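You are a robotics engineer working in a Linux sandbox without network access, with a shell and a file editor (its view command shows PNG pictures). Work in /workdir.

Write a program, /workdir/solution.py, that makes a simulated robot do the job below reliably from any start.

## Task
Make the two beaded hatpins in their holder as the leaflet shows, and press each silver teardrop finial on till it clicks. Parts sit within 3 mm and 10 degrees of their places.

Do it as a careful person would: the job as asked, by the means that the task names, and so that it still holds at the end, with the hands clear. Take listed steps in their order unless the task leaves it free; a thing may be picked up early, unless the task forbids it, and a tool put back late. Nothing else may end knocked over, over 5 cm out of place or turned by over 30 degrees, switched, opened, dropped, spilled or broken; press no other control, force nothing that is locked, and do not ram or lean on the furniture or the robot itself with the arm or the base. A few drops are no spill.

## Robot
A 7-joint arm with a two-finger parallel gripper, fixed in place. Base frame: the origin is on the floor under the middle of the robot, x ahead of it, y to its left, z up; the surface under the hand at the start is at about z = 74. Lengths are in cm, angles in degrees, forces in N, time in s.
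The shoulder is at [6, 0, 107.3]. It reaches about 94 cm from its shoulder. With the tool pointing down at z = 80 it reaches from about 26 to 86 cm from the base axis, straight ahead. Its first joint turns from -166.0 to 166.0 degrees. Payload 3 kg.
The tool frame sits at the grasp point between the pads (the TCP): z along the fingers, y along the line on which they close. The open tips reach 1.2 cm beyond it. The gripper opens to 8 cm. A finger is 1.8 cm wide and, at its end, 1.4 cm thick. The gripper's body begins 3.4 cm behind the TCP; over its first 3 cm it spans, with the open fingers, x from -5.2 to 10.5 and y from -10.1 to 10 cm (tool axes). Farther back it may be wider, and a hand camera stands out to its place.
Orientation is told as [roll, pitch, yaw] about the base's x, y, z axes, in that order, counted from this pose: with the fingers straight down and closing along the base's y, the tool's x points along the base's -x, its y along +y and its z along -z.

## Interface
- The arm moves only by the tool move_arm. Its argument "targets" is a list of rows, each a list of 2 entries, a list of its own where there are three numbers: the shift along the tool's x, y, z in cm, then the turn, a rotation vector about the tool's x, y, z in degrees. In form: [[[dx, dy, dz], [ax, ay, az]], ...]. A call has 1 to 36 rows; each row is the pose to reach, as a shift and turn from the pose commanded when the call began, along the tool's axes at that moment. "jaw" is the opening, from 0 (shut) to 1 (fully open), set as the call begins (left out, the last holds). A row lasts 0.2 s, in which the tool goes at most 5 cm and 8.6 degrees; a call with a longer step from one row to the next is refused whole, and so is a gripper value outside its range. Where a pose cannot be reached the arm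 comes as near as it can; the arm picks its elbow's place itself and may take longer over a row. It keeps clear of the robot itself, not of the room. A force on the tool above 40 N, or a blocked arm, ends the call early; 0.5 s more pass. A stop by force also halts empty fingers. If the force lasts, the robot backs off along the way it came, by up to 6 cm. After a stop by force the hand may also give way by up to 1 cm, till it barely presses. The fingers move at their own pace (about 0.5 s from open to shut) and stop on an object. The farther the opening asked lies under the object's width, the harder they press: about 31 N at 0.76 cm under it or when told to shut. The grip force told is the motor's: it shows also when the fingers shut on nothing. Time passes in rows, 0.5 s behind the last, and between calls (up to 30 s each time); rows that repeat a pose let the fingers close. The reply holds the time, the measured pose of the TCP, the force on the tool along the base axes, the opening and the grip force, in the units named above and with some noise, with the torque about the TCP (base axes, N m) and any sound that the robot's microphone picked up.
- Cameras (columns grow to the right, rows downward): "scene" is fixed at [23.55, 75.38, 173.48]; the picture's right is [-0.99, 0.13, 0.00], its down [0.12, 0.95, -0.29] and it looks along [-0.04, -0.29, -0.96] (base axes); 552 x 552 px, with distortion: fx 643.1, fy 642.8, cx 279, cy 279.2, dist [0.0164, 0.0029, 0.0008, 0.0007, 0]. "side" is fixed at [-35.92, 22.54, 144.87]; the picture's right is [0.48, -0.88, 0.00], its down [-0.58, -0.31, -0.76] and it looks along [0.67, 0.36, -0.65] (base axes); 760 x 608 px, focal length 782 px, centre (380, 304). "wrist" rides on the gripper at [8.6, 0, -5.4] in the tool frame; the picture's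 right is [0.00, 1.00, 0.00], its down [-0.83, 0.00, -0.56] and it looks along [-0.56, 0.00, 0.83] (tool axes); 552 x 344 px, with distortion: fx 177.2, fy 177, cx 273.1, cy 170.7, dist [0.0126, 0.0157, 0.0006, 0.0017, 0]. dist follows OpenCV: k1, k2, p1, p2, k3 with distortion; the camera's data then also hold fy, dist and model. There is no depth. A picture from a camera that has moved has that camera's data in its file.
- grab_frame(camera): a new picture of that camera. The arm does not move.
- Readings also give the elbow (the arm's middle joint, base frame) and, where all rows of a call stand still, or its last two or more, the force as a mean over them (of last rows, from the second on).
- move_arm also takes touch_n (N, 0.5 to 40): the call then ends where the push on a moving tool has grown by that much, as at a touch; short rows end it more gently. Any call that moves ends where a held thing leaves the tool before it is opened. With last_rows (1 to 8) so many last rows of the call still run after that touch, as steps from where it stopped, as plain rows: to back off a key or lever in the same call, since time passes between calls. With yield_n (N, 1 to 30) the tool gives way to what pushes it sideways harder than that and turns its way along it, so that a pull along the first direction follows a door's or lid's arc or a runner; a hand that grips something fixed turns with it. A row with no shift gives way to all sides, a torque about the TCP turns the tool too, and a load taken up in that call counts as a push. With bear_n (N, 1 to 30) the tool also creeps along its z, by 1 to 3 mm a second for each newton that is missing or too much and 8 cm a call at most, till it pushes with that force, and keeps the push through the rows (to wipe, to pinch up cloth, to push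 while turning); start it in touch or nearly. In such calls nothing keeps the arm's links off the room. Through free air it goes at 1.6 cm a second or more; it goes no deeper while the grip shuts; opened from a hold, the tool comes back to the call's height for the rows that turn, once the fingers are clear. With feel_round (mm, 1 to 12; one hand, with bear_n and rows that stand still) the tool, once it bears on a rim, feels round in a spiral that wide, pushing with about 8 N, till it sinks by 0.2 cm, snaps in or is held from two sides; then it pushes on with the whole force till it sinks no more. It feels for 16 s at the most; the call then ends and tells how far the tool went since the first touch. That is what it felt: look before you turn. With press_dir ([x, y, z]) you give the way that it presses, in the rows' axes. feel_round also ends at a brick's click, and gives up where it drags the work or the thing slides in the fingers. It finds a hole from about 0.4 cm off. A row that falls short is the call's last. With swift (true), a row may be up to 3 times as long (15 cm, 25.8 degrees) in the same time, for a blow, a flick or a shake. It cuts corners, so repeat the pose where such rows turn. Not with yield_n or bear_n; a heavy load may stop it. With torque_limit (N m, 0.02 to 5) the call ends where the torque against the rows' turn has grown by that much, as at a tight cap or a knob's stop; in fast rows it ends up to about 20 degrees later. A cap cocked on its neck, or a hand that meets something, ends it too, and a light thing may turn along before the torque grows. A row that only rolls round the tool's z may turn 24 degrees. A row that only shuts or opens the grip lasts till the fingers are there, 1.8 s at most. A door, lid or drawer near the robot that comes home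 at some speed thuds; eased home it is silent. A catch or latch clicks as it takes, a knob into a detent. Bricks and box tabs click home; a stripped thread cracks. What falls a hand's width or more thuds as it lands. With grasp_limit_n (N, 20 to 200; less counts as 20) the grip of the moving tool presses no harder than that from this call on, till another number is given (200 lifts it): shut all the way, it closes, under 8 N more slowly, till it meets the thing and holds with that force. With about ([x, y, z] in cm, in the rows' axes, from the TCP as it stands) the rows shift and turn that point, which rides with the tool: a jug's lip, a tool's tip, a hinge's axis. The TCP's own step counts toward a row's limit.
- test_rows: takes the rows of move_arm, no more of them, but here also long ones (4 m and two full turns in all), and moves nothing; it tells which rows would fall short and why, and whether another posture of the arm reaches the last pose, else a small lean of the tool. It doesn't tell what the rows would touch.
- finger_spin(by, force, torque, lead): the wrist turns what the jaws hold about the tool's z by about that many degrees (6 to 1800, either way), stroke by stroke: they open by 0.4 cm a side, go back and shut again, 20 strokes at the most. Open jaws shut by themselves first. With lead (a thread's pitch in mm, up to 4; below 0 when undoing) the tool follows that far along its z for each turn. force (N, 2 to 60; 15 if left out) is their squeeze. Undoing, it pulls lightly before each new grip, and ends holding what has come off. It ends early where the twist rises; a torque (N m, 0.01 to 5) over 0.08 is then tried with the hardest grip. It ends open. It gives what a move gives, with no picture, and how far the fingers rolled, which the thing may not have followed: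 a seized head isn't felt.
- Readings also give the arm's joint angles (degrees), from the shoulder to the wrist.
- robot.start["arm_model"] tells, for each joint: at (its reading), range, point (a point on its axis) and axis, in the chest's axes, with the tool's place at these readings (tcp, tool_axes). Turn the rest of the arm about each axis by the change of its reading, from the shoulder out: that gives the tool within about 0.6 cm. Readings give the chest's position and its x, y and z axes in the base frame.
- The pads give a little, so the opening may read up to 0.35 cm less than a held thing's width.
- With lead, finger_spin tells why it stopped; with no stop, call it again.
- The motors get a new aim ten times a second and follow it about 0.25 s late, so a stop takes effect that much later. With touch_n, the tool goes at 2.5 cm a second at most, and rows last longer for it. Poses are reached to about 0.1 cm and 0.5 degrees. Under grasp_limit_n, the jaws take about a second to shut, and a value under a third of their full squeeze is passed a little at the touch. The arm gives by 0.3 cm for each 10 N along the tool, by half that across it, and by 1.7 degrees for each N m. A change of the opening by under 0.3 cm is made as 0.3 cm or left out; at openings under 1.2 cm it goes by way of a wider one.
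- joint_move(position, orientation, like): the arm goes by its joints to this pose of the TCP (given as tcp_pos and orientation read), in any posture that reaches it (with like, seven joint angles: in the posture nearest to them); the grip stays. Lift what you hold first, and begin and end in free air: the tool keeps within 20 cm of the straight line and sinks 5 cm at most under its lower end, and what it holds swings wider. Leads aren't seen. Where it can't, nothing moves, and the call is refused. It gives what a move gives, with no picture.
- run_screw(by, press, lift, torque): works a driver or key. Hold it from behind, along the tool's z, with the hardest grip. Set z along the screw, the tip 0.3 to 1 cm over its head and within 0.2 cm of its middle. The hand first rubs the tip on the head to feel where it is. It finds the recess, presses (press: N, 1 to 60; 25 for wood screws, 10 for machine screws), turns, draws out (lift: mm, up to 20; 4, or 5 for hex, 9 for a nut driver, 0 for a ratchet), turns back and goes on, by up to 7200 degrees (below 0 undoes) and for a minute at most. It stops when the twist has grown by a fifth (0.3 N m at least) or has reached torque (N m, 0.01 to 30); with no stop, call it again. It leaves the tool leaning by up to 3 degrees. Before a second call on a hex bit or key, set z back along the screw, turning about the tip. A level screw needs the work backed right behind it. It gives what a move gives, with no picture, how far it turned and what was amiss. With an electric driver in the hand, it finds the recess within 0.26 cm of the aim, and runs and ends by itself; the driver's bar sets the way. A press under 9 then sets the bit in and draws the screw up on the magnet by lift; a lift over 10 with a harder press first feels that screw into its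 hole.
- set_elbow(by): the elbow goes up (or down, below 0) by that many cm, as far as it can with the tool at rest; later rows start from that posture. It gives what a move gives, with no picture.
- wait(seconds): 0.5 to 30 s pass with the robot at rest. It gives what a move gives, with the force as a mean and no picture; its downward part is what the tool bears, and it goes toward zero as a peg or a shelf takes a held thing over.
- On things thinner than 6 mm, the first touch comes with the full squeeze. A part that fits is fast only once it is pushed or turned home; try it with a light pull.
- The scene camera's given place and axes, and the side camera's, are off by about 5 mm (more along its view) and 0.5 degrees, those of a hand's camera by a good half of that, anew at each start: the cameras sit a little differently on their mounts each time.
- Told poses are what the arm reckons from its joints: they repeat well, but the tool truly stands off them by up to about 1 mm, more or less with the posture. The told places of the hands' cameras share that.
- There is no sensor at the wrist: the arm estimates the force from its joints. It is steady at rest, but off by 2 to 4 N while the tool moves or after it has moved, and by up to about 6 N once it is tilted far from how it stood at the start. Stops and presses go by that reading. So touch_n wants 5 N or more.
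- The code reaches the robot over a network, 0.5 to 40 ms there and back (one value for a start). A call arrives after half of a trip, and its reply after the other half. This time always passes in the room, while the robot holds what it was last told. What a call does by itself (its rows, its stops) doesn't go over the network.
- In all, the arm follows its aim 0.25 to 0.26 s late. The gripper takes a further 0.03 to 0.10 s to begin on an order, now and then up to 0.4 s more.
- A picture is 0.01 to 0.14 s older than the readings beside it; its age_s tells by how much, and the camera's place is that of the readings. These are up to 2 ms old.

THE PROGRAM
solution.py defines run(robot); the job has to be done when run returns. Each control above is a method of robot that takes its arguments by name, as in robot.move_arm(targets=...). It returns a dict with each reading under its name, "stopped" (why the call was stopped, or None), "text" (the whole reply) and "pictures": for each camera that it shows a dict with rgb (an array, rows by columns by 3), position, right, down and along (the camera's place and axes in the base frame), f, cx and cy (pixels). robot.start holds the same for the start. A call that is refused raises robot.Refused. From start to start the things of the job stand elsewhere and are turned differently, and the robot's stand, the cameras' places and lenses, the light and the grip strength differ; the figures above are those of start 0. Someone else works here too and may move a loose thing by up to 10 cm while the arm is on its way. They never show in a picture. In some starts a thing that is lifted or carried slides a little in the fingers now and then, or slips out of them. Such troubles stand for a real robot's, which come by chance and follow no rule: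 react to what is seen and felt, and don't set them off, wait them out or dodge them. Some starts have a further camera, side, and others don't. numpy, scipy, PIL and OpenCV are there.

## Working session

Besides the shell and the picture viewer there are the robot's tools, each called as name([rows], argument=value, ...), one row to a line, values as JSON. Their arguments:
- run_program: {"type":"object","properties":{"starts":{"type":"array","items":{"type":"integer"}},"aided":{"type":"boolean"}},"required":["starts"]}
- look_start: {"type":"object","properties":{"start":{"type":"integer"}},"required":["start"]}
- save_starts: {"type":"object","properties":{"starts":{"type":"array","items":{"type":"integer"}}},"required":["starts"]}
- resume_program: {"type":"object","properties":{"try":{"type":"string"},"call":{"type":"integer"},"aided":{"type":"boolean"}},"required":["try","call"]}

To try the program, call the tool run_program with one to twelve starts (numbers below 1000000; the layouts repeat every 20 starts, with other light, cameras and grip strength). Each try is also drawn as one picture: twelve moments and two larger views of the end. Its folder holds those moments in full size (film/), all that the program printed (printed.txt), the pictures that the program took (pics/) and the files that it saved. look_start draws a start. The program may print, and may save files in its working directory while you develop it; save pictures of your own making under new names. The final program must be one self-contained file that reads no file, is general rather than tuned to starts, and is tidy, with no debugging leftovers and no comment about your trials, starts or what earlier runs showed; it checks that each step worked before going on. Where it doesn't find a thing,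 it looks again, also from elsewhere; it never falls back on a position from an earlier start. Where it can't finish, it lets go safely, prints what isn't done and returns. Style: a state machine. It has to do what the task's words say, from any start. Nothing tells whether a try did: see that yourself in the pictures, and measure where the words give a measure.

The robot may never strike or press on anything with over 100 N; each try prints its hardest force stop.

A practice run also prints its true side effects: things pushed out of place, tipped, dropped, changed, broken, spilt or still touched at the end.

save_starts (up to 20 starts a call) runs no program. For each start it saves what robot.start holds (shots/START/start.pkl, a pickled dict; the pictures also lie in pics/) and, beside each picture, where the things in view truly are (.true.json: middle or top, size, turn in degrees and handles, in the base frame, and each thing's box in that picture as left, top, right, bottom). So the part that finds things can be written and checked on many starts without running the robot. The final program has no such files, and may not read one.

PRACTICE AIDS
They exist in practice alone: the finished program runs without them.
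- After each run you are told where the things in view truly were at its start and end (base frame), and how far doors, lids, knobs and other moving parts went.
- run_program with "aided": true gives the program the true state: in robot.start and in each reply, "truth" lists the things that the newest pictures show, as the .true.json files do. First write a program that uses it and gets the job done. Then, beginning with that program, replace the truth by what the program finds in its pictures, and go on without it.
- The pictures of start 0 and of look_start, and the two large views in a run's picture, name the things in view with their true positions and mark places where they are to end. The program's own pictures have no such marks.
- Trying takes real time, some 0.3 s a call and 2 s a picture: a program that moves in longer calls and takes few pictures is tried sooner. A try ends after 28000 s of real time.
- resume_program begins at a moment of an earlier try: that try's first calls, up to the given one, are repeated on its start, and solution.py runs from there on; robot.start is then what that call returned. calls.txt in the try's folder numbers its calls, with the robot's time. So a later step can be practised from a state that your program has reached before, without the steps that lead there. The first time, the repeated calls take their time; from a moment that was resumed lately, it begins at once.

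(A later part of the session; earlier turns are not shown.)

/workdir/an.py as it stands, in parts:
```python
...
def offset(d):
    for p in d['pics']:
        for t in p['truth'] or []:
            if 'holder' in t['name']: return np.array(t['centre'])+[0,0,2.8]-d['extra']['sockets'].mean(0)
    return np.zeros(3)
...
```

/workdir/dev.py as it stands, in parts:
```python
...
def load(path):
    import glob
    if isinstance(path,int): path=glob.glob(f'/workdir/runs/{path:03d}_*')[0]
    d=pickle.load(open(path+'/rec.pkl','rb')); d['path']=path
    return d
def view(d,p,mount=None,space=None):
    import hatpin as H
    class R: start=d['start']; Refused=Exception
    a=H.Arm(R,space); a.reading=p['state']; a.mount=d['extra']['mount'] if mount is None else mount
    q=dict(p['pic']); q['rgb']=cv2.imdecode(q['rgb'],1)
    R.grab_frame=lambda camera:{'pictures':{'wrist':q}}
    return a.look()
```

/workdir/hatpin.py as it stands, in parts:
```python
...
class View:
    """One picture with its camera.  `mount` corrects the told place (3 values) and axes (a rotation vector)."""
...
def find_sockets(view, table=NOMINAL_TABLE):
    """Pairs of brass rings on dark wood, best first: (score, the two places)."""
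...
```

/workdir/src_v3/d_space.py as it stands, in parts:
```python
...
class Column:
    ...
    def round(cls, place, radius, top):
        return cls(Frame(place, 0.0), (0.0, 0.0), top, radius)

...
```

run_program(starts=[0,4,7,9,10,11,14,15,16,17,18,19], aided=true)

```text
start 0: the program ran to its end; ended at 929 s after 590 calls; force stops 0; side effects: none; picture: runs/014_start0/film.png
truly, at the start (base frame, cm): hatpin middle [41.5, 53.3, 80.8], turned 119.0 degrees; fluted bead middle [24.4, 49.8, 74.4], turned 83.0 degrees; faceted bead middle [29.2, 45.9, 75.0], turned -8.0 degrees; glass pearl middle [14.8, 66.1, 74.7], turned -19.0 degrees; barrel bead middle [25.8, 39.8, 74.8], turned 153.0 degrees; hatpin middle [46.4, 56.0, 80.8], turned 119.0 degrees; barrel bead middle [0.0, 72.2, 74.8], turned -6.0 degrees; fluted bead middle [8.1, 42.0, 74.4], turned 149.0 degrees; faceted bead middle [1.9, 60.4, 75.8], turned -19.0 degrees; glass pearl middle [19.1, 48.7, 74.7], turned -90.0 degrees; teardrop finial middle [52.4, 47.3, 75.4], turned 9.0 degrees; teardrop finial middle [24.9, 66.1, 74.6], turned -176.0 degrees; hatpin holder middle [24.5, 58.5, 76.8], turned 0.0 degrees; bead board middle [4.5, 57.0, 74.6], turned 0.0 degrees; spare green bead middle [-0.5, 56.5, 75.8], turned 90.0 degrees; pin board middle [45.7, 51.8, 75.8], turned 29.0 degrees
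truly, at the end (base frame, cm): hatpin middle [20.9, 58.5, 81.4], turned 158.0 degrees; fluted bead middle [20.9, 58.5, 80.9], turned 70.0 degrees; faceted bead middle [20.8, 58.5, 82.4], turned 28.0 degrees; glass pearl middle [20.9, 58.5, 84.1], turned -32.0 degrees; barrel bead middle [20.8, 58.5, 85.6], turned -141.0 degrees; hatpin middle [28.1, 58.5, 81.4], turned 133.0 degrees; barrel bead middle [28.1, 58.5, 81.3], turned -105.0 degrees; fluted bead middle [28.1, 58.5, 82.5], turned 162.0 degrees; faceted bead middle [28.1, 58.5, 84.0], turned -77.0 degrees; glass pearl middle [28.1, 58.5, 85.7], turned -67.0 degrees; teardrop finial middle [28.1, 58.5, 87.4], turned -89.0 degrees; teardrop finial middle [20.9, 58.5, 87.4], turned 25.0 degrees; hatpin holder middle [24.5, 58.5, 76.8], turned 0.0 degrees; pin board middle [45.7, 51.7, 75.8], turned 29.0 degrees; hatpin leaflet middle [23.9, 81.1, 87.3], turned -2.0 degrees; bead board middle [4.5, 57.0, 74.6], turned 0.0 degrees
Trouble: the part slipped out of the fingers.
Trouble: no silver finial is to be seen.
Both hatpins are made, and both finials have clicked.
cpu 68 pics 138

start 4: the program ran to its end; ended at 961 s after 591 calls; force stops 0; side effects: none; picture: runs/014_start4/film.png
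truly, at the start (base frame, cm): hatpin middle [73.8, 23.8, 80.8], turned 47.0 degrees; fluted bead middle [53.1, 40.6, 74.4], turned 87.0 degrees; faceted bead middle [59.6, 40.1, 75.0], turned 40.0 degrees; glass pearl middle [48.4, 30.0, 74.7], turned 7.0 degrees; barrel bead middle [48.9, 21.4, 74.8], turned 42.0 degrees; hatpin middle [77.9, 19.9, 80.8], turned 47.0 degrees; barrel bead middle [36.4, 41.8, 75.6], turned -107.0 degrees; fluted bead middle [41.2, 41.9, 75.2], turned 25.0 degrees; faceted bead middle [50.4, 53.1, 75.0], turned -23.0 degrees; glass pearl middle [57.7, 43.7, 74.7], turned 62.0 degrees; teardrop finial middle [49.7, 44.7, 75.4], turned -143.0 degrees; teardrop finial middle [58.5, 17.8, 74.6], turned -166.0 degrees; acorn nut middle [25.0, 44.3, 75.7], turned 45.0 degrees; acorn nut middle [24.6, 49.1, 75.7], turned 45.0 degrees; acorn nut middle [29.3, 48.7, 75.7], turned 45.0 degrees; acorn nut middle [29.0, 53.5, 75.7], turned 45.0 degrees
truly, at the end (base frame, cm): hatpin middle [56.1, 33.7, 81.4], turned 82.0 degrees; fluted bead middle [56.1, 33.7, 80.9], turned -21.0 degrees; faceted bead middle [56.1, 33.7, 82.4], turned 56.0 degrees; glass pearl middle [56.1, 33.7, 84.1], turned 27.0 degrees; barrel bead middle [56.1, 33.6, 85.6], turned 59.0 degrees; hatpin middle [61.2, 28.6, 81.4], turned 54.0 degrees; barrel bead middle [61.1, 28.5, 81.3], turned -167.0 degrees; fluted bead middle [61.1, 28.6, 82.5], turned 10.0 degrees; faceted bead middle [61.3, 28.6, 84.0], turned -28.0 degrees; glass pearl middle [61.2, 28.6, 85.7], turned 68.0 degrees; teardrop finial middle [61.2, 28.6, 87.4], turned -169.0 degrees; teardrop finial middle [56.1, 33.7, 87.4], turned 174.0 degrees; hatpin holder middle [58.7, 31.1, 76.8], turned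 -45.0 degrees; pin board middle [73.5, 19.5, 75.8], turned -43.0 degrees; hatpin leaflet middle [74.7, 46.8, 87.3], turned -45.0 degrees; bead board middle [41.7, 44.6, 74.6], turned -50.0 degrees
Trouble: the red faceted bead has gone from its place.
Trouble: the part slipped out of the fingers.
Both hatpins are made, and both finials have clicked.
cpu 84 pics 146

start 7: the program ran to its end; ended at 1196 s after 759 calls; force stops 0; side effects: none; picture: runs/014_start7/film.png
truly, at the start (base frame, cm): hatpin middle [44.7, 68.5, 80.8], turned 82.0 degrees; fluted bead middle [12.3, 78.1, 74.4], turned 28.0 degrees; faceted bead middle [26.0, 76.8, 75.0], turned -11.0 degrees; glass pearl middle [30.5, 57.3, 74.7], turned 54.0 degrees; barrel bead middle [22.0, 78.1, 74.8], turned 32.0 degrees; hatpin middle [50.2, 67.7, 80.8], turned 82.0 degrees; barrel bead middle [17.2, 78.6, 74.8], turned -160.0 degrees; fluted bead middle [-0.8, 72.3, 74.4], turned -32.0 degrees; faceted bead middle [1.9, 78.7, 75.0], turned 146.0 degrees; glass pearl middle [34.1, 51.6, 74.7], turned -156.0 degrees; teardrop finial middle [49.4, 76.9, 74.6], turned -6.0 degrees; teardrop finial middle [48.1, 73.3, 74.6], turned 101.0 degrees; acorn nut middle [-3.7, 54.0, 75.7], turned 90.0 degrees; hatpin holder middle [29.5, 68.5, 76.8], turned 0.0 degrees
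truly, at the end (base frame, cm): hatpin middle [25.9, 68.5, 81.4], turned 117.0 degrees; fluted bead middle [25.9, 68.5, 80.9], turned 26.0 degrees; faceted bead middle [25.9, 68.5, 82.4], turned 0.0 degrees; glass pearl middle [25.9, 68.5, 84.1], turned 77.0 degrees; barrel bead middle [25.9, 68.6, 85.6], turned 44.0 degrees; hatpin middle [33.1, 68.5, 81.4], turned 141.0 degrees; barrel bead middle [33.2, 68.5, 81.3], turned -145.0 degrees; fluted bead middle [33.1, 68.6, 82.5], turned 87.0 degrees; faceted bead middle [33.0, 68.5, 84.0], turned -173.0 degrees; glass pearl middle [33.1, 68.6, 85.7], turned -125.0 degrees; teardrop finial middle [49.4, 76.9, 74.6], turned -6.0 degrees; teardrop finial middle [25.9, 68.5, 87.4], turned 176.0 degrees; pin board middle [47.0, 64.7, 75.8], turned -8.0 degrees; hatpin holder middle [29.5, 68.5, 76.8], turned 0.0 degrees; hatpin leaflet middle [30.8, 91.4, 87.3], turned -1.0 degrees; bead board middle [9.5, 67.0, 74.6], turned 0.0 degrees
Trouble: the fingers cannot get at the silver finial.
Trouble: the fingers cannot get at the silver finial.
Trouble: the fingers cannot get at the silver finial.
Trouble: the silver finial has gone from its place.
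Trouble: the fingers cannot get at the silver finial.
Trouble: no silver finial is to be seen.
Trouble: no silver finial is to be seen.
Trouble: the fingers cannot get at the silver finial.
Trouble: the fingers cannot get at the silver finial.
Trouble: the fingers cannot get at the silver finial.
Not done: silver finial of the right hatpin
cpu 147 pics 224

start 9: the program ran to its end; ended at 861 s after 534 calls; force stops 0; side effects: none; picture: runs/014_start9/film.png
truly, at the start (base frame, cm): hatpin middle [68.5, 27.1, 80.8], turned 56.0 degrees; fluted bead middle [53.6, 20.2, 74.4], turned -6.0 degrees; faceted bead middle [47.7, 49.1, 75.0], turned -53.0 degrees; glass pearl middle [33.4, 40.0, 75.5], turned -81.0 degrees; barrel bead middle [48.3, 68.5, 74.8], turned 14.0 degrees; hatpin middle [73.1, 24.0, 80.8], turned 56.0 degrees; barrel bead middle [59.8, 14.5, 74.8], turned -32.0 degrees; fluted bead middle [38.1, 45.7, 75.2], turned 179.0 degrees; faceted bead middle [45.7, 20.6, 75.0], turned 174.0 degrees; glass pearl middle [54.1, 46.2, 74.7], turned -127.0 degrees; teardrop finial middle [59.6, 44.2, 74.6], turned 29.0 degrees; teardrop finial middle [63.4, 8.1, 74.6], turned 135.0 degrees; spare green bead middle [31.3, 44.6, 75.8], turned 43.0 degrees; acorn nut middle [25.8, 52.3, 75.7], turned 45.0 degrees; bead board middle [35.1, 41.3, 74.6], turned -47.0 degrees; acorn nut middle [21.4, 47.9, 75.7], turned 45.0 degrees
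truly, at the end (base frame, cm): hatpin middle [52.6, 37.2, 81.4], turned 82.0 degrees; fluted bead middle [52.6, 37.2, 80.9], turned 20.0 degrees; faceted bead middle [52.6, 37.2, 82.4], turned -58.0 degrees; glass pearl middle [57.7, 32.1, 85.7], turned -86.0 degrees; barrel bead middle [52.6, 37.2, 85.6], turned -131.0 degrees; hatpin middle [57.7, 32.1, 81.4], turned 53.0 degrees; barrel bead middle [57.7, 32.1, 81.3], turned 14.0 degrees; fluted bead middle [57.6, 32.0, 82.5], turned 114.0 degrees; faceted bead middle [57.6, 32.0, 84.0], turned -169.0 degrees; glass pearl middle [52.6, 37.2, 84.1], turned -120.0 degrees; teardrop finial middle [52.6, 37.2, 87.4], turned -100.0 degrees; teardrop finial middle [57.7, 32.1, 87.4], turned -114.0 degrees; hatpin holder middle [55.2, 34.6, 76.8], turned -45.0 degrees; pin board middle [68.9, 22.7, 75.8], turned -33.0 degrees; hatpin leaflet middle [71.1, 50.6, 87.3], turned -45.0 degrees; bead board middle [35.1, 41.3, 74.6], turned -47.0 degrees
Both hatpins are made, and both finials have clicked.
cpu 51 pics 117

start 10: the program ran to its end; ended at 974 s after 608 calls; force stops 0; side effects: none; picture: runs/014_start10/film.png
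truly, at the start (base frame, cm): hatpin middle [37.9, 60.6, 80.8], turned 93.0 degrees; fluted bead middle [22.1, 44.0, 74.4], turned 167.0 degrees; faceted bead middle [23.0, 51.0, 75.0], turned 169.0 degrees; glass pearl middle [9.5, 70.6, 74.8], turned -25.0 degrees; barrel bead middle [11.0, 59.7, 75.6], turned -145.0 degrees; hatpin middle [43.5, 60.8, 80.8], turned 93.0 degrees; barrel bead middle [-2.2, 79.8, 74.8], turned 62.0 degrees; fluted bead middle [1.6, 72.9, 74.4], turned -52.0 degrees; faceted bead middle [29.9, 55.4, 75.0], turned 34.0 degrees; glass pearl middle [29.7, 46.7, 74.7], turned -26.0 degrees; teardrop finial middle [37.4, 71.1, 74.6], turned 13.0 degrees; teardrop finial middle [31.2, 50.9, 74.6], turned 0.0 degrees; hatpin holder middle [24.5, 63.5, 76.8], turned 0.0 degrees; bead board middle [4.1, 60.8, 74.6], turned -1.0 degrees; spare green bead middle [-0.9, 60.4, 75.8], turned 89.0 degrees; acorn nut middle [-8.7, 55.2, 75.7], turned 90.0 degrees
truly, at the end (base frame, cm): hatpin middle [20.9, 63.5, 81.4], turned 136.0 degrees; fluted bead middle [28.1, 63.5, 82.5], turned -175.0 degrees; faceted bead middle [20.8, 63.5, 82.4], turned 176.0 degrees; glass pearl middle [28.1, 63.5, 85.7], turned 142.0 degrees; barrel bead middle [20.9, 63.5, 85.6], turned 156.0 degrees; hatpin middle [28.1, 63.5, 81.4], turned 96.0 degrees; barrel bead middle [28.1, 63.5, 81.3], turned -80.0 degrees; fluted bead middle [20.9, 63.5, 80.9], turned -19.0 degrees; faceted bead middle [28.1, 63.5, 84.0], turned 48.0 degrees; glass pearl middle [20.8, 63.4, 84.1], turned 13.0 degrees; teardrop finial middle [28.1, 63.5, 87.4], turned -89.0 degrees; teardrop finial middle [20.9, 63.5, 87.4], turned -65.0 degrees; hatpin holder middle [24.5, 63.5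, 76.8], turned 0.0 degrees; pin board middle [40.9, 57.3, 75.8], turned 3.0 degrees; hatpin leaflet middle [24.5, 86.1, 87.3], turned 0.0 degrees; bead board middle [4.1, 60.8, 74.6], turned -1.0 degrees
Trouble: the gold fluted bead has gone from its place.
Trouble: no black barrel bead is to be seen.
Both hatpins are made, and both finials have clicked.
cpu 74 pics 139

start 11: the program ran to its end; ended at 1019 s after 641 calls; force stops 0; side effects: none; picture: runs/014_start11/film.png
truly, at the start (base frame, cm): hatpin middle [42.8, 69.7, 80.8], turned 92.0 degrees; fluted bead middle [17.5, 64.0, 74.7], turned -98.0 degrees; faceted bead middle [7.2, 49.4, 75.0], turned 179.0 degrees; glass pearl middle [27.6, 60.6, 74.7], turned 20.0 degrees; barrel bead middle [13.2, 50.7, 74.8], turned 6.0 degrees; hatpin middle [48.4, 69.9, 80.8], turned 92.0 degrees; barrel bead middle [35.4, 49.8, 74.8], turned 20.0 degrees; fluted bead middle [25.9, 49.4, 74.4], turned 9.0 degrees; faceted bead middle [35.1, 57.4, 75.0], turned 106.0 degrees; glass pearl middle [26.6, 76.0, 74.7], turned 82.0 degrees; teardrop finial middle [56.4, 62.1, 74.6], turned 164.0 degrees; teardrop finial middle [40.8, 57.1, 74.5], turned -110.0 degrees; hatpin holder middle [29.5, 68.5, 76.8], turned 0.0 degrees; pin board middle [45.9, 66.4, 75.8], turned 2.0 degrees; bead board middle [9.6, 67.7, 74.6], turned -3.0 degrees; acorn nut middle [-3.7, 54.0, 75.7], turned 90.0 degrees
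truly, at the end (base frame, cm): hatpin middle [25.8, 68.5, 81.4], turned 116.0 degrees; fluted bead middle [33.1, 68.5, 82.5], turned -1.0 degrees; faceted bead middle [25.8, 68.5, 82.4], turned 180.0 degrees; glass pearl middle [33.1, 68.5, 85.7], turned 21.0 degrees; barrel bead middle [25.9, 68.5, 85.6], turned 19.0 degrees; hatpin middle [33.1, 68.5, 81.4], turned 147.0 degrees; barrel bead middle [33.1, 68.5, 81.3], turned 86.0 degrees; fluted bead middle [25.8, 68.4, 80.9], turned 28.0 degrees; faceted bead middle [33.0, 68.5, 84.0], turned 135.0 degrees; glass pearl middle [25.9, 68.5, 84.1], turned 84.0 degrees; teardrop finial middle [25.8, 68.5, 87.4], turned -80.0 degrees; teardrop finial middle [33.1, 68.5, 87.4], turned 115.0 degrees; hatpin holder middle [29.5, 68.5, 76.8], turned 0.0 degrees; pin board middle [45.8, 66.5, 75.8], turned 2.0 degrees; hatpin leaflet middle [31.0, 89.3, 87.3], turned 3.0 degrees; bead board middle [9.6, 67.7, 74.6], turned -3.0 degrees
Trouble: the robot refused a move (it found no way there; nothing moved).
Trouble: the robot refused a move (it found no way there; nothing moved).
Both hatpins are made, and both finials have clicked.
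cpu 68 pics 143

start 14: the program ran to its end; ended at 966 s after 598 calls; force stops 0; side effects: none; picture: runs/014_start14/film.png
truly, at the start (base frame, cm): hatpin middle [35.1, 55.8, 80.8], turned 76.0 degrees; fluted bead middle [10.5, 40.8, 74.4], turned 171.0 degrees; faceted bead middle [0.0, 56.0, 75.8], turned 79.0 degrees; glass pearl middle [17.6, 40.9, 74.7], turned -63.0 degrees; barrel bead middle [6.2, 41.0, 74.8], turned 38.0 degrees; hatpin middle [40.5, 54.5, 80.8], turned 76.0 degrees; barrel bead middle [22.1, 41.9, 74.8], turned -23.0 degrees; fluted bead middle [7.1, 61.9, 74.4], turned -52.0 degrees; faceted bead middle [9.9, 46.2, 75.0], turned -21.0 degrees; glass pearl middle [26.0, 51.8, 74.7], turned 6.0 degrees; teardrop finial middle [36.0, 61.2, 74.6], turned 116.0 degrees; teardrop finial middle [16.5, 61.2, 74.6], turned -32.0 degrees; spare green bead middle [-10.5, 51.5, 75.8], turned 90.0 degrees; bead board middle [-5.5, 52.0, 74.6], turned 0.0 degrees; acorn nut middle [-18.7, 45.2, 75.7], turned 90.0 degrees; acorn nut middle [-18.7, 39.0, 75.7], turned 90.0 degrees
truly, at the end (base frame, cm): hatpin middle [10.9, 53.5, 81.4], turned 126.0 degrees; fluted bead middle [18.1, 53.5, 82.5], turned -178.0 degrees; faceted bead middle [10.9, 53.5, 82.4], turned 50.0 degrees; glass pearl middle [10.9, 53.5, 84.1], turned -39.0 degrees; barrel bead middle [10.9, 53.5, 85.6], turned 38.0 degrees; hatpin middle [18.1, 53.5, 81.4], turned 75.0 degrees; barrel bead middle [18.0, 53.5, 81.3], turned -6.0 degrees; fluted bead middle [10.8, 53.5, 80.9], turned -39.0 degrees; faceted bead middle [18.0, 53.5, 84.0], turned -19.0 degrees; glass pearl middle [18.1, 53.5, 85.7], turned 67.0 degrees; teardrop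 finial middle [18.1, 53.5, 87.4], turned 166.0 degrees; teardrop finial middle [10.9, 53.5, 87.4], turned -97.0 degrees; hatpin holder middle [14.5, 53.5, 76.8], turned 0.0 degrees; pin board middle [37.1, 51.9, 75.8], turned -13.0 degrees; hatpin leaflet middle [16.3, 76.8, 87.3], turned 1.0 degrees; bead board middle [-5.5, 52.0, 74.6], turned 0.0 degrees
Both hatpins are made, and both finials have clicked.
cpu 70 pics 126

start 15: the program ran to its end; ended at 923 s after 562 calls; force stops 1, the hardest at 40 N; side effects: none; picture: runs/014_start15/film.png
truly, at the start (base frame, cm): hatpin middle [70.4, 26.0, 80.8], turned 48.0 degrees; fluted bead middle [36.4, 35.2, 74.4], turned 60.0 degrees; faceted bead middle [33.0, 44.5, 75.8], turned 23.0 degrees; glass pearl middle [43.8, 61.8, 74.7], turned 139.0 degrees; barrel bead middle [39.7, 60.8, 74.8], turned 142.0 degrees; hatpin middle [74.6, 22.2, 80.8], turned 48.0 degrees; barrel bead middle [41.3, 24.7, 74.8], turned -110.0 degrees; fluted bead middle [44.8, 65.8, 74.4], turned -76.0 degrees; faceted bead middle [42.6, 56.4, 75.8], turned -87.0 degrees; glass pearl middle [54.2, 48.7, 74.7], turned 145.0 degrees; teardrop finial middle [52.6, 19.9, 74.6], turned 37.0 degrees; teardrop finial middle [46.8, 28.4, 74.6], turned -64.0 degrees; acorn nut middle [21.4, 48.7, 75.7], turned 44.0 degrees; acorn nut middle [21.1, 53.4, 75.7], turned 44.0 degrees; acorn nut middle [25.8, 53.0, 75.7], turned 44.0 degrees; acorn nut middle [25.5, 57.8, 75.7], turned 44.0 degrees
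truly, at the end (base frame, cm): hatpin middle [52.6, 37.2, 81.4], turned 84.0 degrees; fluted bead middle [52.6, 37.1, 80.9], turned 61.0 degrees; faceted bead middle [52.6, 37.1, 82.4], turned -52.0 degrees; glass pearl middle [52.7, 37.2, 84.1], turned 165.0 degrees; barrel bead middle [52.6, 37.2, 85.6], turned 58.0 degrees; hatpin middle [57.7, 32.1, 81.4], turned 51.0 degrees; barrel bead middle [57.7, 32.1, 81.3], turned -91.0 degrees; fluted bead middle [57.7, 32.0, 82.5], turned -51.0 degrees; faceted bead middle [57.7, 32.0, 84.0], turned -102.0 degrees; glass pearl middle [57.7, 32.1, 85.7], turned 140.0 degrees; teardrop finial middle [57.7, 32.1, 87.4], turned -104.0 degrees; teardrop finial middle [52.6, 37.2, 87.4], turned -131.0 degrees; hatpin holder middle [55.2, 34.6, 76.8], turned -45.0 degrees; pin board middle [70.2, 21.5, 75.8], turned -42.0 degrees; hatpin leaflet middle [72.2, 49.4, 87.3], turned -42.0 degrees; bead board middle [40.0, 47.7, 74.6], turned -45.0 degrees
Both hatpins are made, and both finials have clicked.
cpu 56 pics 129

start 16: the program ran to its end; ended at 544 s after 342 calls; force stops 1, the hardest at 40 N; side effects: hatpin on the floor; picture: runs/014_start16/film.png
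truly, at the start (base frame, cm): hatpin middle [33.2, 70.3, 80.8], turned 103.0 degrees; fluted bead middle [19.3, 60.6, 74.4], turned -92.0 degrees; faceted bead middle [21.6, 50.1, 75.0], turned 139.0 degrees; glass pearl middle [17.6, 76.5, 74.7], turned -33.0 degrees; barrel bead middle [17.6, 55.0, 74.8], turned -179.0 degrees; hatpin middle [38.7, 71.5, 80.8], turned 103.0 degrees; barrel bead middle [23.4, 56.3, 74.8], turned -35.0 degrees; fluted bead middle [8.4, 50.2, 74.4], turned -2.0 degrees; faceted bead middle [-3.6, 70.8, 75.8], turned 10.0 degrees; glass pearl middle [5.9, 55.2, 74.7], turned -82.0 degrees; teardrop finial middle [32.3, 78.9, 74.6], turned -101.0 degrees; teardrop finial middle [17.2, 51.7, 74.6], turned 96.0 degrees
truly, at the end (base frame, cm): hatpin middle [15.8, 68.5, 81.4], turned 127.0 degrees; fluted bead middle [19.3, 60.6, 74.4], turned -92.0 degrees; faceted bead middle [21.6, 50.1, 75.0], turned 139.0 degrees; glass pearl middle [29.5, 51.5, 74.7], turned -65.0 degrees; barrel bead middle [17.6, 55.0, 74.8], turned -179.0 degrees; hatpin middle [30.5, 31.9, 0.4], turned -53.0 degrees; barrel bead middle [23.4, 56.3, 74.8], turned -35.0 degrees; fluted bead middle [8.4, 50.2, 74.4], turned -2.0 degrees; faceted bead middle [-3.6, 70.8, 75.8], turned 10.0 degrees; glass pearl middle [5.9, 55.2, 74.7], turned -82.0 degrees; teardrop finial middle [42.1, 51.6, 74.6], turned 145.0 degrees; teardrop finial middle [17.2, 51.7, 74.6], turned 96.0 degrees; pin board middle [36.9, 67.5, 75.8], turned 12.0 degrees; hatpin holder middle [19.5, 68.5, 76.8], turned 0.0 degrees; hatpin leaflet middle [19.5, 91.1, 87.3], turned 0.0 degrees; bead board middle [-2.0, 67.0, 74.6], turned 5.0 degrees
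Trouble: the hatpin is not in its place on the right hatpin.
Trouble: the hatpin has gone from its place.
Trouble: the hatpin has gone from its place.
Trouble: the hatpin has gone from its place.
Trouble: the hatpin has gone from its place.
Trouble: the hatpin has gone from its place.
Trouble: the hatpin has gone from its place.
Trouble: the hatpin has gone from its place.
Trouble: the hatpin has gone from its place.
Not done: hatpin of the right hatpin, gold fluted bead of the left hatpin, teal barrel bead of the right hatpin, red faceted bead of the left hatpin, gold fluted bead of the right hatpin, glass pearl of the left hatpin, purple faceted bead of the right hatpin, black barrel bead of the left hatpin, glass pearl of the right hatpin, silver finial of the left hatpin, silver finial of the right hatpin
cpu 103 pics 113

start 17: the program ran to its end; ended at 910 s after 574 calls; force stops 0; side effects: none; picture: runs/014_start17/film.png
truly, at the start (base frame, cm): hatpin middle [46.0, 58.2, 80.8], turned 75.0 degrees; fluted bead middle [-5.5, 59.5, 74.4], turned -165.0 degrees; faceted bead middle [17.8, 66.3, 75.0], turned 97.0 degrees; glass pearl middle [6.6, 45.2, 74.7], turned -1.0 degrees; barrel bead middle [8.6, 38.3, 74.8], turned -12.0 degrees; hatpin middle [51.4, 56.8, 80.8], turned 75.0 degrees; barrel bead middle [26.3, 40.8, 74.8], turned 175.0 degrees; fluted bead middle [-0.3, 40.1, 74.4], turned -158.0 degrees; faceted bead middle [43.1, 66.7, 75.0], turned 123.0 degrees; glass pearl middle [28.8, 48.4, 74.7], turned 174.0 degrees; teardrop finial middle [29.5, 66.5, 74.6], turned -73.0 degrees; teardrop finial middle [22.9, 66.4, 74.6], turned 147.0 degrees
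truly, at the end (base frame, cm): hatpin middle [20.9, 58.5, 81.4], turned 127.0 degrees; fluted bead middle [20.9, 58.4, 80.9], turned 106.0 degrees; faceted bead middle [20.9, 58.4, 82.4], turned 116.0 degrees; glass pearl middle [20.9, 58.4, 84.1], turned -5.0 degrees; barrel bead middle [20.9, 58.5, 85.6], turned -12.0 degrees; hatpin middle [28.1, 58.5, 81.4], turned 96.0 degrees; barrel bead middle [28.1, 58.5, 81.3], turned -168.0 degrees; fluted bead middle [28.0, 58.5, 82.5], turned -173.0 degrees; faceted bead middle [28.1, 58.4, 84.0], turned 145.0 degrees; glass pearl middle [28.1, 58.5, 85.7], turned -165.0 degrees; teardrop finial middle [28.1, 58.5, 87.4], turned -88.0 degrees; teardrop finial middle [20.9, 58.5, 87.4], turned -96.0 degrees; hatpin holder middle [24.5, 58.5, 76.8], turned 0.0 degrees; hatpin leaflet middle [24.5, 81.1, 87.3], turned 0.0 degrees; pin board middle [47.8, 54.1, 75.8], turned -15.0 degrees; bead board middle [4.5, 57.0, 74.6], turned 0.0 degrees
Both hatpins are made, and both finials have clicked.
cpu 58 pics 127

start 18: the program ran to its end; ended at 998 s after 616 calls; force stops 0; side effects: none; picture: runs/014_start18/film.png
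truly, at the start (base frame, cm): hatpin middle [70.5, 20.4, 80.8], turned 68.0 degrees; fluted bead middle [35.2, 36.2, 74.4], turned 172.0 degrees; faceted bead middle [53.5, 53.1, 75.8], turned 150.0 degrees; glass pearl middle [65.7, 41.9, 74.7], turned 84.0 degrees; barrel bead middle [44.3, 34.5, 74.8], turned 17.0 degrees; hatpin middle [75.7, 18.2, 80.8], turned 68.0 degrees; barrel bead middle [42.5, 55.5, 74.8], turned 140.0 degrees; fluted bead middle [70.5, 38.6, 74.4], turned -79.0 degrees; faceted bead middle [36.6, 40.7, 75.0], turned -86.0 degrees; glass pearl middle [54.1, 29.8, 74.7], turned -67.0 degrees; teardrop finial middle [78.4, 28.2, 74.6], turned -19.0 degrees; teardrop finial middle [73.9, 32.1, 74.6], turned 44.0 degrees; acorn nut middle [28.5, 47.9, 75.7], turned 45.0 degrees; acorn nut middle [28.2, 52.6, 75.7], turned 45.0 degrees; acorn nut middle [32.9, 52.2, 75.7], turned 45.0 degrees; acorn nut middle [32.5, 57.0, 75.7], turned 45.0 degrees
truly, at the end (base frame, cm): hatpin middle [59.7, 37.2, 81.4], turned 80.0 degrees; fluted bead middle [64.8, 32.1, 82.5], turned 164.0 degrees; faceted bead middle [59.7, 37.2, 82.4], turned 152.0 degrees; glass pearl middle [59.7, 37.2, 84.1], turned 95.0 degrees; barrel bead middle [59.7, 37.2, 85.6], turned 22.0 degrees; hatpin middle [64.8, 32.1, 81.4], turned 76.0 degrees; barrel bead middle [64.7, 32.2, 81.3], turned -128.0 degrees; fluted bead middle [59.7, 37.2, 80.9], turned -62.0 degrees; faceted bead middle [64.8, 32.1, 84.0], turned -99.0 degrees; glass pearl middle [64.8, 32.1, 85.7], turned -51.0 degrees; teardrop finial middle [64.8, 32.1, 87.4], turned -133.0 degrees; teardrop finial middle [59.7, 37.2, 87.4], turned -124.0 degrees; hatpin holder middle [62.2, 34.6, 76.8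], turned -45.0 degrees; pin board middle [71.9, 16.1, 75.8], turned -22.0 degrees; hatpin leaflet middle [78.5, 49.4, 87.3], turned -45.0 degrees; bead board middle [47.0, 47.7, 74.6], turned -45.0 degrees
Both hatpins are made, and both finials have clicked.
cpu 63 pics 137

start 19: the program ran to its end; ended at 902 s after 560 calls; force stops 0; side effects: none; picture: runs/014_start19/film.png
truly, at the start (base frame, cm): hatpin middle [71.4, 16.4, 80.8], turned 42.0 degrees; fluted bead middle [47.0, 25.2, 74.4], turned 58.0 degrees; faceted bead middle [67.0, 23.7, 75.0], turned 72.0 degrees; glass pearl middle [28.0, 25.6, 74.7], turned -26.0 degrees; barrel bead middle [38.5, 28.5, 74.8], turned 9.0 degrees; hatpin middle [75.2, 12.3, 80.8], turned 42.0 degrees; barrel bead middle [53.9, 39.3, 74.8], turned -170.0 degrees; fluted bead middle [58.2, 38.5, 74.4], turned 61.0 degrees; faceted bead middle [35.8, 51.2, 75.0], turned 139.0 degrees; glass pearl middle [39.8, 48.7, 75.5], turned -164.0 degrees; teardrop finial middle [44.0, 28.7, 74.6], turned 53.0 degrees; teardrop finial middle [40.5, 25.3, 74.6], turned 125.0 degrees; acorn nut middle [21.4, 40.8, 75.7], turned 45.0 degrees; acorn nut middle [25.8, 45.2, 75.7], turned 45.0 degrees; acorn nut middle [21.1, 45.5, 75.7], turned 45.0 degrees; spare green bead middle [36.1, 43.8, 75.8], turned 45.0 degrees
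truly, at the end (base frame, cm): hatpin middle [52.6, 30.1, 81.4], turned 95.0 degrees; fluted bead middle [52.6, 30.1, 80.9], turned 71.0 degrees; faceted bead middle [52.7, 30.1, 82.4], turned 76.0 degrees; glass pearl middle [52.5, 30.1, 84.1], turned -29.0 degrees; barrel bead middle [52.6, 30.1, 85.6], turned 145.0 degrees; hatpin middle [57.7, 25.0, 81.4], turned 51.0 degrees; barrel bead middle [57.7, 25.1, 81.3], turned -166.0 degrees; fluted bead middle [57.8, 25.0, 82.5], turned 72.0 degrees; faceted bead middle [57.8, 25.0, 84.0], turned 57.0 degrees; glass pearl middle [57.8, 25.0, 85.7], turned 146.0 degrees; teardrop finial middle [57.7, 25.0, 87.4], turned -116.0 degrees; teardrop finial middle [52.6, 30.1, 87.4], turned -124.0 degrees; hatpin holder middle [55.2, 27.6, 76.8], turned -45.0 degrees; pin board middle [70.8, 12.2, 75.8], turned -47.0 degrees; hatpin leaflet middle [71.1, 43.5, 87.3], turned -45.0 degrees; bead board middle [40.0, 40.7, 74.6], turned -45.0 degrees
Both hatpins are made, and both finials have clicked.
cpu 70 pics 125
```

```bash
cd /workdir; cat > dump.py <<'E'
from an import *
def dump(run,idx,names=()):
    d=dev.load(glob.glob('runs/'+run)[0]); E=d['extra']['ev']
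    for i in idx:
        e=E[i]; print('--',run,i,e['state'],e['kind'],e.get('trouble'))
        for l in d['log']:
            if e['n0']<l['n']<=e['n1']: print(l['n'],l['stack'][0] if l['stack'][0]!='call' else '/'.join(l['stack'][1:3]),{k:float(np.round(v,2)) for k,v in l['kw'].items() if k in('jaw','touch_n')},*[l['r'].get(k) for k in ('tcp_pos','orientation','ft_force','opening')],l['r'].get('heard',''),(l['r'].get('stopped') or '')[:60])
        for p in d['pics']:
            if p['tag']==i and names: print('   ',[(t['name'][:6],t['centre'],t['tilt']) for t in p['truth'] or [] if t['name'] in names])
if __name__=='__main__': dump(sys.argv[1],map(int,sys.argv[2].split(',')),sys.argv[3].split(',') if len(sys.argv)>3 else ())
E
python3 an.py 014_start16 | awk '$2!="clear"' | cut -c1-220 | head -20; python3 - <<'E'
from an import *
for p in sorted(glob.glob('runs/014_*')):
    d=dev.load(p); E=d['extra']['ev']
    big=[(l['n'],[i for i,e in enumerate(E) if e['n0']<l['n']<=e['n1']][0],l['r']['stopped'][:70]) for l in d['log'] if l['r']['stopped'] and 'changed by as much' not in l['r']['stopped']]
    print(p[5:],offset(d),big)
E
```

```text
0 find_holder  n0 p2  
1 calibrate  n4 p8  
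2 survey hatpin n28 p6  
4 pick_up hatpin n47 p1 open 1.45 held [-0.6  -0.    0.88] 
5 put_down hatpin n56 p0 78.63:-1 75.65:-3 75.57:-1 77.58:-2 
7 pick_up hatpin n73 p1 open 1.08 held [ 0.01 -0.    0.98] 
8 put_down hatpin n84 p0 78.58:-1 75.58:2 75.52:1 77.47:0 
10 choose_part hatpin n92 p3 sc 0.24 ld inf lean 1/2 err [0.05 0.04 0.05] y60 t0 p1 g[-0.07  4.8 ]  
11 pick_up hatpin n103 p0 open 0.23 held [-0.04 -0.    4.85] 
12 aim hatpin n110 p2 meas [ 0.   -0.02  0.09] a0.2,-0.5 sc 0.52 true [ 0.    0.07 -0.01] tl 0 pin 0.00 [0. 0.] 
13 put_in hatpin n116 p0 84.95:1 84.95:-3 
14 verify hatpin n123 p2  
16 choose_part hatpin n129 p3 sc 0.27 ld inf lean 1/2 err [ 0.07 -0.03  0.05] y70 t-10 p-9 g[0.73 4.74]  
17 pick_up hatpin n137 p0 open 0.28 held [0.79 0.   4.82] 
18 aim hatpin n144 p2 meas [0. 0. 0.] a0.0,0.2 sc -0.10 true [-2.49  6.35  7.48] tl 0 pin 0.00 [0. 0.] 
19 put_in hatpin n150 p0 83.83:-4 83.82:-4 
20 verify hatpin n156 p2  the hatpin is not in its place on the right hatpin
21 recover hatpin n166 p0  
22 survey hatpin n166 p6  
24 choose_part hatpin n179 p3 sc 0.27 ld inf lean 1/1 err [-0.03  0.08  0.05] y68 t-10 p-9 g[0.71 4.74] MOVE 
014_start0 [0.14 0.05 0.09] [(139, 19, 'the held thing left the tool; the commanded pose is now the measured o')]
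014_start10 [-0.03  0.   -0.  ] []
014_start11 [ 0.15 -0.    0.1 ] []
014_start14 [ 0.12 -0.04 -0.05] []
014_start15 [ 0.07 -0.02  0.04] [(436, 70, 'stopped in row 2: the force on the tool passed its limit at 40 N (the ')]
014_start16 [ 0.11  0.06 -0.04] [(144, 17, 'stopped in row 1: the force on the tool passed its limit at 40 N (the ')]
014_start17 [ 0.02 -0.01  0.03] []
014_start18 [-0.05 -0.07 -0.02] []
014_start19 [ 0.05  0.04 -0.03] []
014_start4 [-0.05  0.07 -0.07] [(452, 75, 'the held thing left the tool; the commanded pose is now the measured o')]
014_start7 [ 0.08 -0.07  0.03] []
014_start9 [-0.01  0.03  0.04] []
```

```bash
cd /workdir; python3 dump.py 014_start16 11,17,18 hatpin; python3 an.py 014_start15 | sed -n 70,72p | cut -c1-200; python3 dump.py 014_start15 70; python3 an.py 014_start11 none
```

```text
-- 014_start16 11 pick_up hatpin None
104 set_jaw/travel {'jaw': 0.17} [32.32, 70.83, 86.34] [0.3, -0.3, 143.8] [3.3, 1.0, -1.4] 1.36  
105 move/settle {} [32.28, 70.84, 90.81] [0.3, -0.3, 143.8] [1.2, 1.8, -1.8] 1.36  
106 swing/travel {} [33.13, 70.2, 90.35] [0.0, -0.2, 59.7] [-0.3, 0.9, -2.5] 1.36  
107 move/lower {'touch_n': 9.0} [33.14, 70.21, 87.27] [-0.2, 0.3, 60.3] [-0.7, 2.0, -1.1] 1.36  
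108 move/lower {'touch_n': 9.0} [33.14, 70.24, 85.53] [0.0, -0.1, 59.8] [-0.2, 2.8, -2.6] 1.36  
109 move/feel {'touch_n': 6.0} [33.15, 70.25, 84.37] [0.0, -0.1, 60.3] [0.7, -0.3, -1.8] 1.36  
110 shut/pick_up {'jaw': 0.0} [33.15, 70.25, 84.37] [0.0, -0.1, 60.3] [0.9, -0.2, -2.1] 0.23  
-- 014_start16 17 pick_up hatpin None
138 set_jaw/travel {'jaw': 0.17} [38.18, 72.33, 86.31] [0.1, 0.1, 120.4] [-0.4, 0.4, -3.2] 1.36  
139 move/settle {} [38.15, 72.31, 90.77] [0.1, 0.1, 120.4] [1.4, 1.5, -4.4] 1.36  
140 swing/travel {} [38.7, 71.35, 90.31] [-0.2, -10.0, 69.7] [2.2, 2.9, -3.2] 1.36  
141 move/lower {'touch_n': 9.0} [38.79, 71.33, 87.29] [0.3, -9.8, 70.3] [0.3, 1.9, -2.2] 1.36  
142 move/lower {'touch_n': 9.0} [38.73, 71.33, 85.53] [-0.1, -10.3, 69.9] [1.2, 0.3, -2.0] 1.36  
143 move/feel {'touch_n': 6.0} [38.79, 71.3, 84.36] [-0.2, -9.9, 69.9] [-0.5, 1.5, -3.0] 1.36  
144 shut/pick_up {'jaw': 0.0} [38.82, 71.33, 84.41] [0.0, -10.2, 69.9] [1.3, 1.6, -0.9] 0.28  stopped in row 1: the force on the tool passed its limit at 
-- 014_start16 18 aim hatpin None
145 move/settle {} [38.82, 71.3, 91.94] [0.0, -10.2, 69.9] [0.7, 1.9, -2.8] 0.28  
146 swing/travel {} [26.45, 70.45, 92.54] [-0.1, -9.4, 120.1] [1.3, 0.9, -1.1] 0.28  
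147 move/lower {'touch_n': 9.0} [26.49, 70.45, 90.92] [0.0, -9.4, 119.9] [-1.0, 0.4, -3.4] 0.28  
149 move/settle {} [19.53, 66.42, 91.1] [0.1, -9.1, 120.3] [1.5, -0.8, -1.2] 0.28  
    [('hatpin', [15.8, 68.5, 81.4], 0), ('hatpin', [38.9, 71.4, 80.8], 1)]
    [('hatpin', [15.8, 68.5, 81.4], 0), ('hatpin', [38.9, 71.4, 80.8], 1)]
69 pick_up silver n424 p1 open 1.9 held [0.06 0.   0.7 ] 
70 put_down silver n431 p0 78.23:-1 75.24:3 75.27:1! 77.73:-2 
71 clear silver n438 p0  
-- 014_start15 70 put_down silver finial None
432 move/settle {} [46.87, 28.44, 79.7] [0.0, 0.1, 25.0] [-0.4, 1.1, -0.5] 1.9  
433 swing/travel {} [42.75, 25.15, 79.78] [0.2, 0.1, 139.1] [-1.1, 1.5, 0.5] 1.9  
434 move/lower {'touch_n': 9.0} [42.72, 25.05, 78.23] [-0.2, -0.3, 139.5] [-0.3, 0.3, -0.8] 1.9  
435 move/feel {'touch_n': 6.0} [42.71, 25.17, 75.24] [0.1, 0.1, 139.5] [-2.1, 0.4, 3.4] 1.9  
436 set_jaw/put_down {'jaw': 0.36} [42.69, 25.16, 75.27] [0.1, 0.1, 139.0] [-0.5, -0.5, 0.7] 2.89  stopped in row 2: the force on the tool passed its limit at 
437 move/settle {} [42.7, 25.15, 77.73] [0.1, 0.1, 139.0] [-0.8, 0.3, -2.2] 2.89  
438 set_jaw/withdraw {'jaw': 0.88} [42.7, 25.15, 77.73] [0.1, 0.1, 139.0] [-0.8, 0.2, -2.2] 6.99  
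0 find_holder  n0 p8  the robot refused a move (it found no way there; nothing moved)
2 find_holder  n23 p8  the robot refused a move (it found no way there; nothing moved)
```

```bash
cd /workdir; python3 - <<'E'
from t13 import *
d=dev.load(glob.glob('runs/014_start11')[0]); S=d['extra']['sockets']; print(S)
for n,p in d['start']['pictures'].items():
    if n!='wrist': print(n,[(round(float(s),2),np.round(q[:,:2]).tolist()) for s,q in find_sockets(View(p))[:3]])
ims=[]
for p in d['pics']:
    if p['tag'] in(0,4):
        v=dev.view(d,p,mount=np.zeros(6)); print(p['tag'],p['state']['tcp_pos'],[(round(float(s),2),np.round(q[:,:2],1).tolist()) for s,q in find_sockets(v)[:2]])
        if len(ims)<2: ims.append(v.picture['rgb'][...,::-1])
cv2.imwrite('v/a.png',np.hstack(ims))
for p in sorted(glob.glob('runs/01[124]_*')):
    d=dev.load(p); S=d['extra']['sockets']; ok=lambda q:min(np.abs(q-S).max(),np.abs(q[::-1]-S).max())<2
    print(p[5:],[[round(float(s),2) for s,q in find_sockets(View(x))[:3] if ok(q)] for n,x in d['start']['pictures'].items() if n!='wrist'],len([x for x in d['pics'] if x['tag']==0]),end=' | ')
E
```

```text
[[25.76 68.48 79.5 ]
 [32.95 68.52 79.5 ]]
scene [(0.35, [[33.0, 69.0], [26.0, 69.0]]), (0.05, [[39.0, 65.0], [44.0, 59.0]])]
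side [(0.07, [[3.0, 57.0], [-1.0, 63.0]]), (0.04, [[-1.0, 64.0], [-1.0, 57.0]])]
0 [18.73, 44.21, 104.01] []
0 [27.57, 39.36, 104.01] []
0 [9.21, 47.12, 104.03] []
0 [35.84, 32.03, 104.02] []
0 [-1.65, 47.9, 104.04] []
0 [41.97, 23.33, 104.04] [(0.03, [[41.2, 66.4], [48.6, 66.2]])]
0 [-12.43, 46.27, 104.0] []
0 [46.3, 12.46, 103.99] []
4 [18.65, 44.19, 103.98] []
4 [27.48, 39.26, 103.96] []
4 [9.22, 47.09, 103.96] []
4 [35.61, 32.22, 103.98] [(0.09, [[33.0, 67.8], [25.8, 67.8]])]
011_start0 [[0.11], []] 1 | 011_start13 [[0.43], []] 1 | 012_start1 [[0.29], []] 1 | 012_start12 [[0.29], []] 2 | 012_start2 [[0.36], [0.07]] 1 | 012_start3 [[0.19], []] 4 | 012_start5 [[0.4], [0.1]] 1 | 012_start6 [[], [0.46]] 1 | 012_start7 [[0.43], []] 4 | 012_start8 [[], [0.2]] 1 | 014_start0 [[0.11], []] 1 | 014_start10 [[0.19], [0.12]] 1 | 014_start11 [[0.35], []] 8 | 014_start14 [[0.29], []] 1 | 014_start15 [[0.45], []] 1 | 014_start16 [[0.27], []] 2 | 014_start17 [[0.31], []] 1 | 014_start18 [[0.41], [0.07]] 1 | 014_start19 [[0.13], []] 1 | 014_start4 [[0.18], []] 2 | 014_start7 [[0.43], []] 4 | 014_start9 [[0.3], []] 1 | 
```

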